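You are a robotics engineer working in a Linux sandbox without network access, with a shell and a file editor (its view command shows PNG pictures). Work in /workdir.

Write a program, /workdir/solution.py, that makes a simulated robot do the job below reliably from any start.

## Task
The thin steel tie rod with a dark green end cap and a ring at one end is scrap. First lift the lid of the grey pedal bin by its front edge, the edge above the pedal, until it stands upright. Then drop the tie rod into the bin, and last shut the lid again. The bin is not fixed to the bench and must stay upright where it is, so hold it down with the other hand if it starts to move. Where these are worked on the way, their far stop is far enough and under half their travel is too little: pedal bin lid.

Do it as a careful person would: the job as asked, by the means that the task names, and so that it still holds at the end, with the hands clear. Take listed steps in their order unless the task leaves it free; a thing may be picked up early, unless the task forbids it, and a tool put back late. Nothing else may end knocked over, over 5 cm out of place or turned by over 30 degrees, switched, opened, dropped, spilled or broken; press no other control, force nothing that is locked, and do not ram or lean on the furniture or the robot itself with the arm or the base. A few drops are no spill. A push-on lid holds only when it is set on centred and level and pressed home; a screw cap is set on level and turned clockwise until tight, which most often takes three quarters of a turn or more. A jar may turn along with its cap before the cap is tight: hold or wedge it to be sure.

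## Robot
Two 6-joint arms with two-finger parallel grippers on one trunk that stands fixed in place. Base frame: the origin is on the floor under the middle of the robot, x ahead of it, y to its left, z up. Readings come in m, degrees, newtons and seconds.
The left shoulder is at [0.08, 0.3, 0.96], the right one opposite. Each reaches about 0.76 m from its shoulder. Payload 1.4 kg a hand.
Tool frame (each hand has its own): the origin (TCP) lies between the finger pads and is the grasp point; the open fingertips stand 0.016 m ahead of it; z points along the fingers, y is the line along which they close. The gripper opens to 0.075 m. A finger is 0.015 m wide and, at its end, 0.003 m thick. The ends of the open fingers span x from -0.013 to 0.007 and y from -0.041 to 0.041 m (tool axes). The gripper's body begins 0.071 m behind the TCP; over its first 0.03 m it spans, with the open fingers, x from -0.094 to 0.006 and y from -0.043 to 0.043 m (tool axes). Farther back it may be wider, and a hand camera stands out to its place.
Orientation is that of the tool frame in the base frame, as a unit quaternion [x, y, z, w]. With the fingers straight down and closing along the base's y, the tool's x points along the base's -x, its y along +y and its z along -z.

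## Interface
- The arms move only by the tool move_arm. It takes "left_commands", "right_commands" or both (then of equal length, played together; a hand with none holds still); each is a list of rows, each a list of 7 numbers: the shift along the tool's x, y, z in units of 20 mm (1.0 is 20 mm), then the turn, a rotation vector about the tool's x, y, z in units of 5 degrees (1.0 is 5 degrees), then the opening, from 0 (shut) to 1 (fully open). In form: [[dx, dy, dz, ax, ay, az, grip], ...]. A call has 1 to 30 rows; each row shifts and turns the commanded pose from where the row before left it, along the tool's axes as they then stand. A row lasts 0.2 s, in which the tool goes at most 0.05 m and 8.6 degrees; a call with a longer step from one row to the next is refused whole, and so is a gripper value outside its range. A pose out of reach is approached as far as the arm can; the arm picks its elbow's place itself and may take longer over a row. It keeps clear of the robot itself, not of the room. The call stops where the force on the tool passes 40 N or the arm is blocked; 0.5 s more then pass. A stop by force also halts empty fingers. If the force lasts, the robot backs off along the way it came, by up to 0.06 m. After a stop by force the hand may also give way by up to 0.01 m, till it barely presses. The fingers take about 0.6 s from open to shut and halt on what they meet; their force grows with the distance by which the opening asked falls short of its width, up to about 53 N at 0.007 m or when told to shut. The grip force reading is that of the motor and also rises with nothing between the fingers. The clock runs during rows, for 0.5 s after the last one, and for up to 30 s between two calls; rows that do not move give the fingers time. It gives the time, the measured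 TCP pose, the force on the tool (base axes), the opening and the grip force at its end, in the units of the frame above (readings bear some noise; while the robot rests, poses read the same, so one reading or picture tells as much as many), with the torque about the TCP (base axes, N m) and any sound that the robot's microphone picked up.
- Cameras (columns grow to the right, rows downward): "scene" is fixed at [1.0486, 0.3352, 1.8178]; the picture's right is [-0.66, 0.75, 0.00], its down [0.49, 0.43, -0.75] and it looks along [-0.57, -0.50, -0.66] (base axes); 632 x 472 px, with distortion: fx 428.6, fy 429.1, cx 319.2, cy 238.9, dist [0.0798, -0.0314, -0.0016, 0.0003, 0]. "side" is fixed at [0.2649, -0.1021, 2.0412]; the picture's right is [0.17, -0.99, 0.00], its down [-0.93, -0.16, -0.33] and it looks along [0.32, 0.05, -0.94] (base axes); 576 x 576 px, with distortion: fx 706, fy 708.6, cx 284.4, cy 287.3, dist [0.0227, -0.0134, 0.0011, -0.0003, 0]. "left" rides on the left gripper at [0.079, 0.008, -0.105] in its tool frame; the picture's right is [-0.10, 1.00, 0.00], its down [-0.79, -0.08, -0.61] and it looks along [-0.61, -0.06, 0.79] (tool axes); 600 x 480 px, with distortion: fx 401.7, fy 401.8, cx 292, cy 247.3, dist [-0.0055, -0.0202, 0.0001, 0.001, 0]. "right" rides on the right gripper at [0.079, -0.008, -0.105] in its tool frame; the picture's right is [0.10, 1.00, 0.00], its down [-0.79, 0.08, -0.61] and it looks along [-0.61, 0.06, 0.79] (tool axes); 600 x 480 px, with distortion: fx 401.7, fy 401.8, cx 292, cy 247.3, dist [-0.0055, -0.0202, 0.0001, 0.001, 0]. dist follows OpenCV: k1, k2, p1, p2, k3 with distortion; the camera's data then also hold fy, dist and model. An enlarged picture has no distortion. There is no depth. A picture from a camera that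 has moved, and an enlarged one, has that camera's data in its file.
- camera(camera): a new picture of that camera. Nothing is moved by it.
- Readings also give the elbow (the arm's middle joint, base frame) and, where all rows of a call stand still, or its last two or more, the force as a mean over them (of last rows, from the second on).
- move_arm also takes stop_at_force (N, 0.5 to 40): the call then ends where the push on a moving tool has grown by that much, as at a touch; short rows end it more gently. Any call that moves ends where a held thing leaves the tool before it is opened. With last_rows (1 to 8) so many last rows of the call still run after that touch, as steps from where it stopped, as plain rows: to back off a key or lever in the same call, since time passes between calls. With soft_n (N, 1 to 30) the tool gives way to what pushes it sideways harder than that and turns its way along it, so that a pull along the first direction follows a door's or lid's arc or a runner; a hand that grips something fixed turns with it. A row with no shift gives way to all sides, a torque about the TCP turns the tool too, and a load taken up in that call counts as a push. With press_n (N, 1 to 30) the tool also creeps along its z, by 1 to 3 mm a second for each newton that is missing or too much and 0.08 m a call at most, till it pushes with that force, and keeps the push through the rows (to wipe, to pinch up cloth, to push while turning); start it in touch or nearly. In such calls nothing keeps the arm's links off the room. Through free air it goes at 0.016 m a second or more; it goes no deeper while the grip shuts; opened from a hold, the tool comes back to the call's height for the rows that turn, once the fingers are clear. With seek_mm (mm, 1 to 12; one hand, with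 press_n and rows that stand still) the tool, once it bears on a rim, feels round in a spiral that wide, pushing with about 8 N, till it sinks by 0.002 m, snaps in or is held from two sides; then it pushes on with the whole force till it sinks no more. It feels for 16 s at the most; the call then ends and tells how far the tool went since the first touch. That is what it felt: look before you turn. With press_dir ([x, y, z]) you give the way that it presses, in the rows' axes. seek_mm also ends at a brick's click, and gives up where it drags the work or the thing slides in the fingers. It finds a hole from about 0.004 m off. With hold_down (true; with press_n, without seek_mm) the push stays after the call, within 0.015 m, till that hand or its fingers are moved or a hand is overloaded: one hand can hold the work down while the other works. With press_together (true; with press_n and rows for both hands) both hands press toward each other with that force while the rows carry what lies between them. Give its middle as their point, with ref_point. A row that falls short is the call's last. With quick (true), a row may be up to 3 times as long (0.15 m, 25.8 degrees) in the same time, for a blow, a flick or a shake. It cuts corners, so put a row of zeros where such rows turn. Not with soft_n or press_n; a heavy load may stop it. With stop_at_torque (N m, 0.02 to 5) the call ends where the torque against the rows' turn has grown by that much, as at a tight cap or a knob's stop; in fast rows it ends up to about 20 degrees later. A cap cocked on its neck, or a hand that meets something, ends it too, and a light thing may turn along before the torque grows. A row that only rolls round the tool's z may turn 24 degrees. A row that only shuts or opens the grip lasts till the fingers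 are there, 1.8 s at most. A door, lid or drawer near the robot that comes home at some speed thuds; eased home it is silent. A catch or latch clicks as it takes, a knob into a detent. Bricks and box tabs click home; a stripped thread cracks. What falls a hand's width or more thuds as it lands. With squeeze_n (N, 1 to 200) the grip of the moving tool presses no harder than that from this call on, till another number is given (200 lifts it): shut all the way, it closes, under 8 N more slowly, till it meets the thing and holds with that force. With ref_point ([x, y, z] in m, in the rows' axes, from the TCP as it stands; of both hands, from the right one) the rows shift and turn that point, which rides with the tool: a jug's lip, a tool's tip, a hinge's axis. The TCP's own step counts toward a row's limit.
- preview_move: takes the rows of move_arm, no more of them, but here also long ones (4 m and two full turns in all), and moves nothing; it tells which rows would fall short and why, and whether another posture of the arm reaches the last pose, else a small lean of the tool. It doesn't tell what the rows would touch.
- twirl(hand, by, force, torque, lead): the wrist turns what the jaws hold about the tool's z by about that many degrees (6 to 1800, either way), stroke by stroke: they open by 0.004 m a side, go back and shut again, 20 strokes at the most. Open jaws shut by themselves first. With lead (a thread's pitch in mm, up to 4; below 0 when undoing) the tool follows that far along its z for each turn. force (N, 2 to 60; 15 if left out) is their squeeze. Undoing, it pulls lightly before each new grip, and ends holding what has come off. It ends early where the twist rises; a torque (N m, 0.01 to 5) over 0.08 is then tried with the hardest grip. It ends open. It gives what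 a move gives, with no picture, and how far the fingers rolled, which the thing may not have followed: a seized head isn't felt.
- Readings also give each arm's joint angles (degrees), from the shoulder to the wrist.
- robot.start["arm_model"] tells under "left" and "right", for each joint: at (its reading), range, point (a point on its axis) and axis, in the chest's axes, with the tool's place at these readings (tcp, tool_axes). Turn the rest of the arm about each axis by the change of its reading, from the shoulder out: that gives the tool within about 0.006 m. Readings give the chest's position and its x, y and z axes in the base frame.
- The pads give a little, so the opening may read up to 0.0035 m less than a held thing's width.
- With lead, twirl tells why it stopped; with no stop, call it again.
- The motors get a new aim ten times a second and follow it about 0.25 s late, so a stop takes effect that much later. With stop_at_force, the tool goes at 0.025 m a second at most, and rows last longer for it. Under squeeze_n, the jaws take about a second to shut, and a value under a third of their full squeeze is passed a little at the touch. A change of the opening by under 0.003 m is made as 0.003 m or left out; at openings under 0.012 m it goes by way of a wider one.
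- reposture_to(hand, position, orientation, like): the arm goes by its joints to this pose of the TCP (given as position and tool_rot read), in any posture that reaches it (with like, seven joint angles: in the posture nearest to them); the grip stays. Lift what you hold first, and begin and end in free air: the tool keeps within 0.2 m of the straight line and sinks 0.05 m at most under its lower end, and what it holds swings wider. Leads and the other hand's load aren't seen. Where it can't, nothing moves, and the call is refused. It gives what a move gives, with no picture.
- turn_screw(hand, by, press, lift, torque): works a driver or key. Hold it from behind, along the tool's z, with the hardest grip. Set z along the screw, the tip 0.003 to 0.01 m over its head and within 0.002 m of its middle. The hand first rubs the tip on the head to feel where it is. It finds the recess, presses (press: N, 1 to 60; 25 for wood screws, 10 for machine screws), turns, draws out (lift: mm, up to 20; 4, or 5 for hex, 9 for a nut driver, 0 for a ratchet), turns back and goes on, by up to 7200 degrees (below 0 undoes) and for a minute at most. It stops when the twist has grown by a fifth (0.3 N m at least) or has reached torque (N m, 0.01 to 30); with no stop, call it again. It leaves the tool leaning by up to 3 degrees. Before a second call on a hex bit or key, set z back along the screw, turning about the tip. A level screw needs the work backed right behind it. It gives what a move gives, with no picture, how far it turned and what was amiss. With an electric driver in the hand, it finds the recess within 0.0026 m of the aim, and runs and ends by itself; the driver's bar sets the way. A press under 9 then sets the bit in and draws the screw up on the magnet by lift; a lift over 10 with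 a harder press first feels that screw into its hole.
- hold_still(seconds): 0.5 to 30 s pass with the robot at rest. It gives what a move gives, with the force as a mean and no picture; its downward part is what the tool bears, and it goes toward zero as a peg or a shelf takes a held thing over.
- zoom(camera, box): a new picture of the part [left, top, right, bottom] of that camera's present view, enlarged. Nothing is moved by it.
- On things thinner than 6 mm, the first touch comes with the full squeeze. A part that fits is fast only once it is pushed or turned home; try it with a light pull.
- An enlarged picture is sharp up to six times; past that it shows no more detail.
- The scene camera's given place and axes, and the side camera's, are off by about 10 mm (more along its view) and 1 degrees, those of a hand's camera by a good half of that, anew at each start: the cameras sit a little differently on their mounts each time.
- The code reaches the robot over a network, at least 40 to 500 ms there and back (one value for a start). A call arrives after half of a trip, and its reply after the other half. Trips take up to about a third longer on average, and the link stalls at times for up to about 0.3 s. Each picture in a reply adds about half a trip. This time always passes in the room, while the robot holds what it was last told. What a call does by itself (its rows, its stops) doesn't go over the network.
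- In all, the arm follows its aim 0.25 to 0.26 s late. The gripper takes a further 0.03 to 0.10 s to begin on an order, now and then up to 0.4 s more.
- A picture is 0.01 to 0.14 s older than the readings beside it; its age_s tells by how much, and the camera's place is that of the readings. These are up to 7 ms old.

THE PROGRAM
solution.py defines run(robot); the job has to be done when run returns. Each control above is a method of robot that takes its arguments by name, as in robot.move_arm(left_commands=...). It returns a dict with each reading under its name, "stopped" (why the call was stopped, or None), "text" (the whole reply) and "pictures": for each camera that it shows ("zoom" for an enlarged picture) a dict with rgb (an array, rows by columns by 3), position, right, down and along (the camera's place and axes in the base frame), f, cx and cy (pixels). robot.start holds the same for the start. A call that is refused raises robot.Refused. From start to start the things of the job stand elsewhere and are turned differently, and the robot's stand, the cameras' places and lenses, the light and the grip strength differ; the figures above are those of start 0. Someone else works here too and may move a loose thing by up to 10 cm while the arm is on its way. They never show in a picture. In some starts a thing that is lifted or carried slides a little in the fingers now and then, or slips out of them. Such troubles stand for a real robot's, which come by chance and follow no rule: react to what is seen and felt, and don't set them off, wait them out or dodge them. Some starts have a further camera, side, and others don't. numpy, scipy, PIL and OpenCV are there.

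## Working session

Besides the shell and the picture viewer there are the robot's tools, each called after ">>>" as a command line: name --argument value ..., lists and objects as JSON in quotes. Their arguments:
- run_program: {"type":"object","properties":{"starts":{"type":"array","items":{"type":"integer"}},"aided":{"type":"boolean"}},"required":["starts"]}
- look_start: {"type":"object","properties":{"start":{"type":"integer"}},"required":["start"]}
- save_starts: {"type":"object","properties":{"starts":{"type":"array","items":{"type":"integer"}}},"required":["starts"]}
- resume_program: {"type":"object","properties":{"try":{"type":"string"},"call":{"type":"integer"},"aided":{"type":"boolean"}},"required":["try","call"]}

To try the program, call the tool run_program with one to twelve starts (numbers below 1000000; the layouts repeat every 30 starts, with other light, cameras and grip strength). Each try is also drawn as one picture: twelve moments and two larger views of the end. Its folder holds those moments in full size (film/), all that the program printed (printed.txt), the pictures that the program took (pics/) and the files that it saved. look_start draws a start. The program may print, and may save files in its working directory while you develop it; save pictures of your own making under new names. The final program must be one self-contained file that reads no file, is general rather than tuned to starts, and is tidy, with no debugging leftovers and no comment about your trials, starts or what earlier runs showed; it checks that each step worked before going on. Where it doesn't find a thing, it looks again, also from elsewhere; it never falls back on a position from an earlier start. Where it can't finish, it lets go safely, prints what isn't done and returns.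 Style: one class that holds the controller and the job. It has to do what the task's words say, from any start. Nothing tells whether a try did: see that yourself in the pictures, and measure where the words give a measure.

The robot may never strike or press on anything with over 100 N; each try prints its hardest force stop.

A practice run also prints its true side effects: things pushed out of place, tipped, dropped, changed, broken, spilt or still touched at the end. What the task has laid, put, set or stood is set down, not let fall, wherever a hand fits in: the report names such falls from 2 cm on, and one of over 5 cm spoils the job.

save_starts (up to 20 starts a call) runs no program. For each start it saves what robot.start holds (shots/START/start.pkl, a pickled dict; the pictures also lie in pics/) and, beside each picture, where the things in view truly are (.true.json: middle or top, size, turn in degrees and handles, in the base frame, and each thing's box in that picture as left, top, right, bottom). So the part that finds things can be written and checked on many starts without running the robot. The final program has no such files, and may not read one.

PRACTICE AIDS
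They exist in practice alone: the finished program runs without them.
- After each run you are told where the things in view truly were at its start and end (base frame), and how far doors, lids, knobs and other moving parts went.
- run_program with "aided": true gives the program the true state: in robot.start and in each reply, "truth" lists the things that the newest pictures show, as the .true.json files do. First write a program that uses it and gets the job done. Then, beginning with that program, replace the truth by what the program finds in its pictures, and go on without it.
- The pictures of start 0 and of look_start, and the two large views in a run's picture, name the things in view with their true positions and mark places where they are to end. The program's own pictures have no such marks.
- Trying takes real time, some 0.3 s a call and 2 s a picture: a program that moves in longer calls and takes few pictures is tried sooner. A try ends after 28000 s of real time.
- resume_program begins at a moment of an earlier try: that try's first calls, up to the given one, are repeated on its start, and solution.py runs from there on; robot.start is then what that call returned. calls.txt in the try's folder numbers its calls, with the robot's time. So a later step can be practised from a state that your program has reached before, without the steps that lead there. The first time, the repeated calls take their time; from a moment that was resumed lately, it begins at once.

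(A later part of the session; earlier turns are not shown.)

View /workdir/runs/020_start161/film.png

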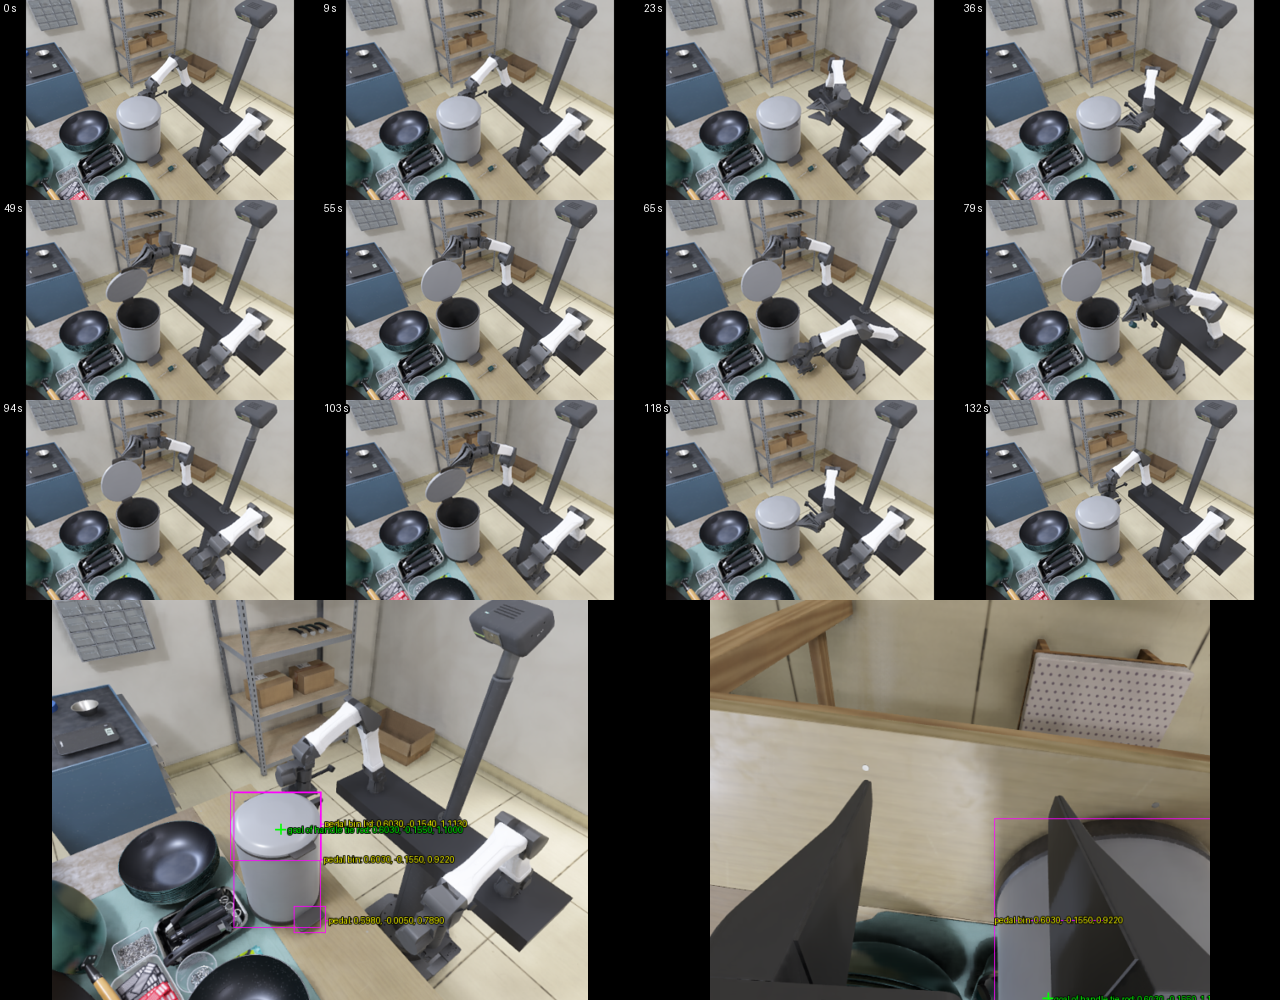

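>>> run_program --starts '[1002,2023,3015,4006,5027,6018,7019,8013,9010,10021]'

```text
start 1002: the program ran to its end; ended at 131 s after 65 calls; force stops 0; side effects: none; picture: runs/021_start1002/film.png
truly, at the start (base frame, m): pedal bin lid middle [0.6, -0.199, 1.113], turned to -0.0 degrees (shut 0.0, open 94.0); handle tie rod middle [0.572, 0.043, 0.764], turned -90.0 degrees; pedal bin middle [0.6, -0.2, 0.922], turned -180.0 degrees; tie rod end cap middle [0.545, 0.043, 0.764], slid to 0.0002 (shut 0.0, open 0.08); pedal middle [0.6, -0.05, 0.789], turned to -0.0 degrees (shut 0.0, open 6.0); wok handle middle [0.822, 0.33, 0.811], turned -74.0 degrees
truly, at the end (base frame, m): pedal bin lid middle [0.6, -0.199, 1.113], turned to -0.0 degrees (shut 0.0, open 94.0); handle tie rod middle [0.628, -0.233, 0.788], turned -136.0 degrees; pedal bin middle [0.6, -0.2, 0.922], turned 180.0 degrees; tie rod end cap middle [0.611, -0.216, 0.788], slid to 0.0032 (shut 0.0, open 0.08); pedal middle [0.601, -0.05, 0.789], turned to -0.0 degrees (shut 0.0, open 6.0); wok handle middle [0.822, 0.33, 0.811], turned -74.0 degrees; nut middle [0.828, 0.245, 0.815], turned 16.0 degrees
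truly, parts that move: pedal bin lid turns from 0 (shut) to 94 (open) degrees: -0 at the start, -0 to 92.1 on the way, -0 at the end; tie rod end cap slides from 0 (shut) to 80 (open) mm: 0.2 at the start, -0 to 3.3 on the way, 3.2 at the end; pedal turns from 0 (shut) to 6 (open) degrees: -0 at the start, -0 to -0 on the way, -0 at the end
The tie rod is in the bin and the lid is shut.

start 2023: the program ran to its end; ended at 160 s after 65 calls; force stops 0; side effects: none; picture: runs/021_start2023/film.png
truly, at the start (base frame, m): pedal bin lid middle [0.55, -0.149, 1.113], turned to -0.0 degrees (shut 0.0, open 94.0); handle tie rod middle [0.522, 0.093, 0.764], turned -90.0 degrees; pedal bin middle [0.55, -0.15, 0.922], turned -180.0 degrees; tie rod end cap middle [0.495, 0.093, 0.764], slid to 0.0002 (shut 0.0, open 0.08); pedal middle [0.55, 0.0, 0.789], turned to -0.0 degrees (shut 0.0, open 6.0); wok handle middle [0.772, 0.38, 0.811], turned -74.0 degrees; eye bolt middle [0.739, -0.238, 0.77], turned -90.0 degrees
truly, at the end (base frame, m): pedal bin lid middle [0.55, -0.149, 1.113], turned to -0.0 degrees (shut 0.0, open 94.0); handle tie rod middle [0.567, -0.172, 0.791], turned -161.0 degrees; pedal bin middle [0.55, -0.15, 0.922], turned 180.0 degrees; tie rod end cap middle [0.567, -0.17, 0.79], slid to 0.0248 (shut 0.0, open 0.08); pedal middle [0.551, 0.0, 0.789], turned to -0.0 degrees (shut 0.0, open 6.0); nut middle [0.778, 0.295, 0.815], turned 16.0 degrees; wok handle middle [0.772, 0.38, 0.811], turned -74.0 degrees; nut middle [0.796, 0.295, 0.803], turned 16.0 degrees; screw middle [0.813, 0.299, 0.818], turned 15.0 degrees
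truly, parts that move: pedal bin lid turns from 0 (shut) to 94 (open) degrees: -0 at the start, -0 to 92.7 on the way, -0 at the end; tie rod end cap slides from 0 (shut) to 80 (open) mm: 0.2 at the start, -0 to 24.8 on the way, 24.8 at the end; pedal turns from 0 (shut) to 6 (open) degrees: -0 at the start, -0 to -0 on the way, -0 at the end
The tie rod is in the bin and the lid is shut.

start 3015: the program ran to its end; ended at 129 s after 62 calls; force stops 0; side effects: none; picture: runs/021_start3015/film.png
truly, at the start (base frame, m): pedal bin lid middle [0.55, -0.149, 1.113], turned to -0.0 degrees (shut 0.0, open 94.0); handle tie rod middle [0.522, 0.093, 0.764], turned -90.0 degrees; pedal bin middle [0.55, -0.15, 0.922], turned -180.0 degrees; tie rod end cap middle [0.495, 0.093, 0.764], slid to 0.0002 (shut 0.0, open 0.08); pedal middle [0.55, 0.0, 0.789], turned to -0.0 degrees (shut 0.0, open 6.0); wok handle middle [0.772, 0.38, 0.811], turned -74.0 degrees; eye bolt middle [0.739, -0.238, 0.77], turned -90.0 degrees
truly, at the end (base frame, m): pedal bin lid middle [0.55, -0.149, 1.113], turned to -0.0 degrees (shut 0.0, open 94.0); handle tie rod middle [0.557, -0.18, 0.791], turned 173.0 degrees; pedal bin middle [0.55, -0.15, 0.922], turned 180.0 degrees; tie rod end cap middle [0.557, -0.175, 0.79], slid to 0.0219 (shut 0.0, open 0.08); pedal middle [0.55, 0.0, 0.789], turned to -0.0 degrees (shut 0.0, open 6.0); nut middle [0.778, 0.295, 0.815], turned 16.0 degrees; wok handle middle [0.772, 0.38, 0.811], turned -74.0 degrees; screw middle [0.813, 0.299, 0.818], turned 15.0 degrees
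truly, parts that move: pedal bin lid turns from 0 (shut) to 94 (open) degrees: -0 at the start, -0 to 92.5 on the way, -0 at the end; tie rod end cap slides from 0 (shut) to 80 (open) mm: 0.2 at the start, -0 to 21.9 on the way, 21.9 at the end; pedal turns from 0 (shut) to 6 (open) degrees: -0 at the start, -0 to -0 on the way, -0 at the end
The tie rod is in the bin and the lid is shut.

start 4006: the program ran to its end; ended at 139 s after 71 calls; force stops 0; side effects: none; picture: runs/021_start4006/film.png
truly, at the start (base frame, m): pedal bin lid middle [0.6, -0.149, 1.113], turned to -0.0 degrees (shut 0.0, open 94.0); handle tie rod middle [0.572, 0.093, 0.764], turned -90.0 degrees; pedal bin middle [0.6, -0.15, 0.922], turned -180.0 degrees; tie rod end cap middle [0.545, 0.093, 0.764], slid to 0.0002 (shut 0.0, open 0.08); pedal middle [0.6, 0.0, 0.789], turned to -0.0 degrees (shut 0.0, open 6.0); eye bolt middle [0.789, -0.238, 0.77], turned -90.0 degrees; eye bolt middle [0.788, -0.188, 0.796], turned -90.0 degrees; eye bolt middle [0.78, -0.155, 0.791], turned -90.0 degrees; wok handle middle [0.822, 0.38, 0.811], turned -74.0 degrees; eye bolt middle [0.801, -0.138, 0.77], turned -90.0 degrees
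truly, at the end (base frame, m): pedal bin lid middle [0.6, -0.149, 1.113], turned to -0.0 degrees (shut 0.0, open 94.0); handle tie rod middle [0.63, -0.18, 0.788], turned -121.0 degrees; pedal bin middle [0.6, -0.15, 0.922], turned 180.0 degrees; pedal middle [0.601, 0.0, 0.789], turned to -0.0 degrees (shut 0.0, open 6.0); tie rod end cap middle [0.612, -0.169, 0.788], slid to 0.0062 (shut 0.0, open 0.08); wok handle middle [0.822, 0.38, 0.811], turned -74.0 degrees
truly, parts that move: pedal bin lid turns from 0 (shut) to 94 (open) degrees: -0 at the start, -0 to 93.2 on the way, -0 at the end; tie rod end cap slides from 0 (shut) to 80 (open) mm: 0.2 at the start, -0 to 6.2 on the way, 6.2 at the end; pedal turns from 0 (shut) to 6 (open) degrees: -0 at the start, -0 to -0 on the way, -0 at the end
The tie rod is in the bin and the lid is shut.

start 5027: the program ran to its end; ended at 153 s after 68 calls; force stops 0; side effects: none; picture: runs/021_start5027/film.png
truly, at the start (base frame, m): pedal bin lid middle [0.6, -0.149, 1.113], turned to -0.0 degrees (shut 0.0, open 94.0); handle tie rod middle [0.572, 0.093, 0.764], turned -90.0 degrees; pedal bin middle [0.6, -0.15, 0.922], turned -180.0 degrees; tie rod end cap middle [0.545, 0.093, 0.764], slid to 0.0002 (shut 0.0, open 0.08); pedal middle [0.6, 0.0, 0.789], turned to -0.0 degrees (shut 0.0, open 6.0); eye bolt middle [0.789, -0.238, 0.77], turned -90.0 degrees; eye bolt middle [0.78, -0.155, 0.791], turned -90.0 degrees; wok handle middle [0.822, 0.38, 0.811], turned -74.0 degrees; eye bolt middle [0.801, -0.138, 0.77], turned -90.0 degrees
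truly, at the end (base frame, m): pedal bin lid middle [0.6, -0.149, 1.113], turned to -0.0 degrees (shut 0.0, open 94.0); handle tie rod middle [0.628, -0.183, 0.788], turned -128.0 degrees; pedal bin middle [0.6, -0.15, 0.922], turned 180.0 degrees; tie rod end cap middle [0.613, -0.171, 0.788], slid to 0.0079 (shut 0.0, open 0.08); pedal middle [0.601, 0.0, 0.789], turned to -0.0 degrees (shut 0.0, open 6.0); nut middle [0.828, 0.295, 0.815], turned 16.0 degrees; wok handle middle [0.822, 0.38, 0.811], turned -74.0 degrees
truly, parts that move: pedal bin lid turns from 0 (shut) to 94 (open) degrees: -0 at the start, -0 to 92.8 on the way, -0 at the end; tie rod end cap slides from 0 (shut) to 80 (open) mm: 0.2 at the start, -0 to 7.9 on the way, 7.9 at the end; pedal turns from 0 (shut) to 6 (open) degrees: -0 at the start, -0 to -0 on the way, -0 at the end
The tie rod is in the bin and the lid is shut.

start 6018: the program ran to its end; ended at 130 s after 67 calls; force stops 0; side effects: none; picture: runs/021_start6018/film.png
truly, at the start (base frame, m): pedal bin lid middle [0.6, -0.149, 1.113], turned to -0.0 degrees (shut 0.0, open 94.0); handle tie rod middle [0.572, 0.093, 0.764], turned -90.0 degrees; pedal bin middle [0.6, -0.15, 0.922], turned -180.0 degrees; tie rod end cap middle [0.545, 0.093, 0.764], slid to 0.0002 (shut 0.0, open 0.08); pedal middle [0.6, 0.0, 0.789], turned to -0.0 degrees (shut 0.0, open 6.0); wok handle middle [0.822, 0.38, 0.811], turned -74.0 degrees
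truly, at the end (base frame, m): pedal bin lid middle [0.601, -0.151, 1.113], turned to -0.0 degrees (shut 0.0, open 94.0); handle tie rod middle [0.637, -0.172, 0.788], turned -143.0 degrees; pedal bin middle [0.601, -0.152, 0.922], turned -179.0 degrees; tie rod end cap middle [0.63, -0.164, 0.788], slid to 0.017 (shut 0.0, open 0.08); pedal middle [0.599, -0.002, 0.789], turned to -0.0 degrees (shut 0.0, open 6.0); nut middle [0.828, 0.295, 0.815], turned 16.0 degrees; wok handle middle [0.822, 0.38, 0.811], turned -74.0 degrees; screw middle [0.83, 0.289, 0.818], turned 15.0 degrees
truly, parts that move: pedal bin lid turns from 0 (shut) to 94 (open) degrees: -0 at the start, -0 to 92 on the way, -0 at the end; tie rod end cap slides from 0 (shut) to 80 (open) mm: 0.2 at the start, 0 to 17 on the way, 17 at the end; pedal turns from 0 (shut) to 6 (open) degrees: -0 at the start, -0 to -0 on the way, -0 at the end
The tie rod is in the bin and the lid is shut.

start 7019: the program ran to its end; ended at 155 s after 69 calls; force stops 0; side effects: none; picture: runs/021_start7019/film.png
truly, at the start (base frame, m): pedal bin lid middle [0.6, -0.149, 1.113], turned to -0.0 degrees (shut 0.0, open 94.0); handle tie rod middle [0.572, 0.093, 0.764], turned -90.0 degrees; pedal bin middle [0.6, -0.15, 0.922], turned -180.0 degrees; tie rod end cap middle [0.545, 0.093, 0.764], slid to 0.0002 (shut 0.0, open 0.08); pedal middle [0.6, 0.0, 0.789], turned to -0.0 degrees (shut 0.0, open 6.0); eye bolt middle [0.789, -0.238, 0.77], turned -90.0 degrees; eye bolt middle [0.788, -0.188, 0.796], turned -90.0 degrees; eye bolt middle [0.78, -0.155, 0.791], turned -90.0 degrees; wok handle middle [0.822, 0.38, 0.811], turned -74.0 degrees; eye bolt middle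 [0.801, -0.138, 0.77], turned -90.0 degrees
truly, at the end (base frame, m): pedal bin lid middle [0.6, -0.149, 1.113], turned to -0.0 degrees (shut 0.0, open 94.0); handle tie rod middle [0.617, -0.177, 0.791], turned -141.0 degrees; pedal bin middle [0.6, -0.15, 0.922], turned -180.0 degrees; tie rod end cap middle [0.614, -0.173, 0.79], slid to 0.0221 (shut 0.0, open 0.08); pedal middle [0.6, 0.0, 0.789], turned to -0.0 degrees (shut 0.0, open 6.0); nut middle [0.828, 0.295, 0.815], turned 16.0 degrees; wok handle middle [0.822, 0.38, 0.811], turned -74.0 degrees
truly, parts that move: pedal bin lid turns from 0 (shut) to 94 (open) degrees: -0 at the start, -0 to 93.7 on the way, -0 at the end; tie rod end cap slides from 0 (shut) to 80 (open) mm: 0.2 at the start, -0 to 22.1 on the way, 22.1 at the end; pedal turns from 0 (shut) to 6 (open) degrees: -0 at the start, -0 to -0 on the way, -0 at the end
The tie rod is in the bin and the lid is shut.

start 8013: the program ran to its end; ended at 131 s after 65 calls; force stops 0; side effects: none; picture: runs/021_start8013/film.png
truly, at the start (base frame, m): pedal bin lid middle [0.6, -0.199, 1.113], turned to -0.0 degrees (shut 0.0, open 94.0); handle tie rod middle [0.572, 0.043, 0.764], turned -90.0 degrees; pedal bin middle [0.6, -0.2, 0.922], turned -180.0 degrees; tie rod end cap middle [0.545, 0.043, 0.764], slid to 0.0002 (shut 0.0, open 0.08); pedal middle [0.6, -0.05, 0.789], turned to -0.0 degrees (shut 0.0, open 6.0); wok handle middle [0.822, 0.33, 0.811], turned -74.0 degrees
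truly, at the end (base frame, m): pedal bin lid middle [0.601, -0.199, 1.113], turned to -0.0 degrees (shut 0.0, open 94.0); handle tie rod middle [0.621, -0.231, 0.788], turned -140.0 degrees; pedal bin middle [0.601, -0.2, 0.922], turned -180.0 degrees; tie rod end cap middle [0.603, -0.21, 0.788], slid to -0.0 (shut 0.0, open 0.08); pedal middle [0.601, -0.05, 0.789], turned to -0.0 degrees (shut 0.0, open 6.0); wok handle middle [0.822, 0.33, 0.811], turned -74.0 degrees
truly, parts that move: pedal bin lid turns from 0 (shut) to 94 (open) degrees: -0 at the start, -0 to 92.3 on the way, -0 at the end; tie rod end cap slides from 0 (shut) to 80 (open) mm: 0.2 at the start, -0 to 0.5 on the way, -0 at the end; pedal turns from 0 (shut) to 6 (open) degrees: -0 at the start, -0 to -0 on the way, -0 at the end
The tie rod is in the bin and the lid is shut.

start 9010: the program ran to its end; ended at 145 s after 69 calls; force stops 0; side effects: none; picture: runs/021_start9010/film.png
truly, at the start (base frame, m): pedal bin lid middle [0.55, -0.149, 1.113], turned to -0.0 degrees (shut 0.0, open 94.0); handle tie rod middle [0.522, 0.093, 0.764], turned -90.0 degrees; pedal bin middle [0.55, -0.15, 0.922], turned -180.0 degrees; tie rod end cap middle [0.495, 0.093, 0.764], slid to 0.0002 (shut 0.0, open 0.08); pedal middle [0.55, 0.0, 0.789], turned to -0.0 degrees (shut 0.0, open 6.0); wok handle middle [0.772, 0.38, 0.811], turned -74.0 degrees
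truly, at the end (base frame, m): pedal bin lid middle [0.55, -0.149, 1.113], turned to -0.0 degrees (shut 0.0, open 94.0); handle tie rod middle [0.535, -0.12, 0.788], turned -158.0 degrees; pedal bin middle [0.55, -0.15, 0.922], turned 180.0 degrees; tie rod end cap middle [0.538, -0.127, 0.788], slid to 0.0195 (shut 0.0, open 0.08); pedal middle [0.551, 0.0, 0.789], turned to -0.0 degrees (shut 0.0, open 6.0); nut middle [0.778, 0.295, 0.815], turned 16.0 degrees; wok handle middle [0.772, 0.38, 0.811], turned -74.0 degrees
truly, parts that move: pedal bin lid turns from 0 (shut) to 94 (open) degrees: -0 at the start, -0 to 93.5 on the way, -0 at the end; tie rod end cap slides from 0 (shut) to 80 (open) mm: 0.2 at the start, -0 to 19.6 on the way, 19.5 at the end; pedal turns from 0 (shut) to 6 (open) degrees: -0 at the start, -0 to -0 on the way, -0 at the end
The tie rod is in the bin and the lid is shut.

start 10021: the program ran to its end; ended at 136 s after 67 calls; force stops 0; side effects: none; picture: runs/021_start10021/film.png
truly, at the start (base frame, m): pedal bin lid middle [0.55, -0.149, 1.113], turned to -0.0 degrees (shut 0.0, open 94.0); handle tie rod middle [0.522, 0.093, 0.764], turned -90.0 degrees; pedal bin middle [0.55, -0.15, 0.922], turned -180.0 degrees; tie rod end cap middle [0.495, 0.093, 0.764], slid to 0.0002 (shut 0.0, open 0.08); pedal middle [0.55, 0.0, 0.789], turned to -0.0 degrees (shut 0.0, open 6.0); wok handle middle [0.772, 0.38, 0.811], turned -74.0 degrees; eye bolt middle [0.739, -0.238, 0.77], turned -90.0 degrees
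truly, at the end (base frame, m): pedal bin lid middle [0.55, -0.149, 1.113], turned to -0.0 degrees (shut 0.0, open 94.0); handle tie rod middle [0.561, -0.173, 0.79], turned -159.0 degrees; pedal bin middle [0.55, -0.15, 0.922], turned 180.0 degrees; tie rod end cap middle [0.561, -0.172, 0.79], slid to 0.0269 (shut 0.0, open 0.08); pedal middle [0.55, 0.0, 0.789], turned to -0.0 degrees (shut 0.0, open 6.0); nut middle [0.778, 0.295, 0.815], turned 16.0 degrees; wok handle middle [0.772, 0.38, 0.811], turned -74.0 degrees
truly, parts that move: pedal bin lid turns from 0 (shut) to 94 (open) degrees: -0 at the start, -0 to 92.9 on the way, -0 at the end; tie rod end cap slides from 0 (shut) to 80 (open) mm: 0.2 at the start, 0 to 26.9 on the way, 26.9 at the end; pedal turns from 0 (shut) to 6 (open) degrees: -0 at the start, -0 to -0 on the way, -0 at the end
The tie rod is in the bin and the lid is shut.
```

```bash
cd /workdir && md5sum solution.py final_candidate.py && grep -c "^class " solution.py && tail -4 solution.py
```

```text
34674997fafe9a525f29f73856788dd4  solution.py
34674997fafe9a525f29f73856788dd4  final_candidate.py
1


def run(robot):
    Job(robot).run()
```

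```bash
cd /workdir && md5sum solution.py && python3 -m py_compile solution.py && echo compiled && grep -nE "open\(|truth|pickle|imread" solution.py; grep -cE "^class " solution.py
```

```text
34674997fafe9a525f29f73856788dd4  solution.py
compiled
1
```

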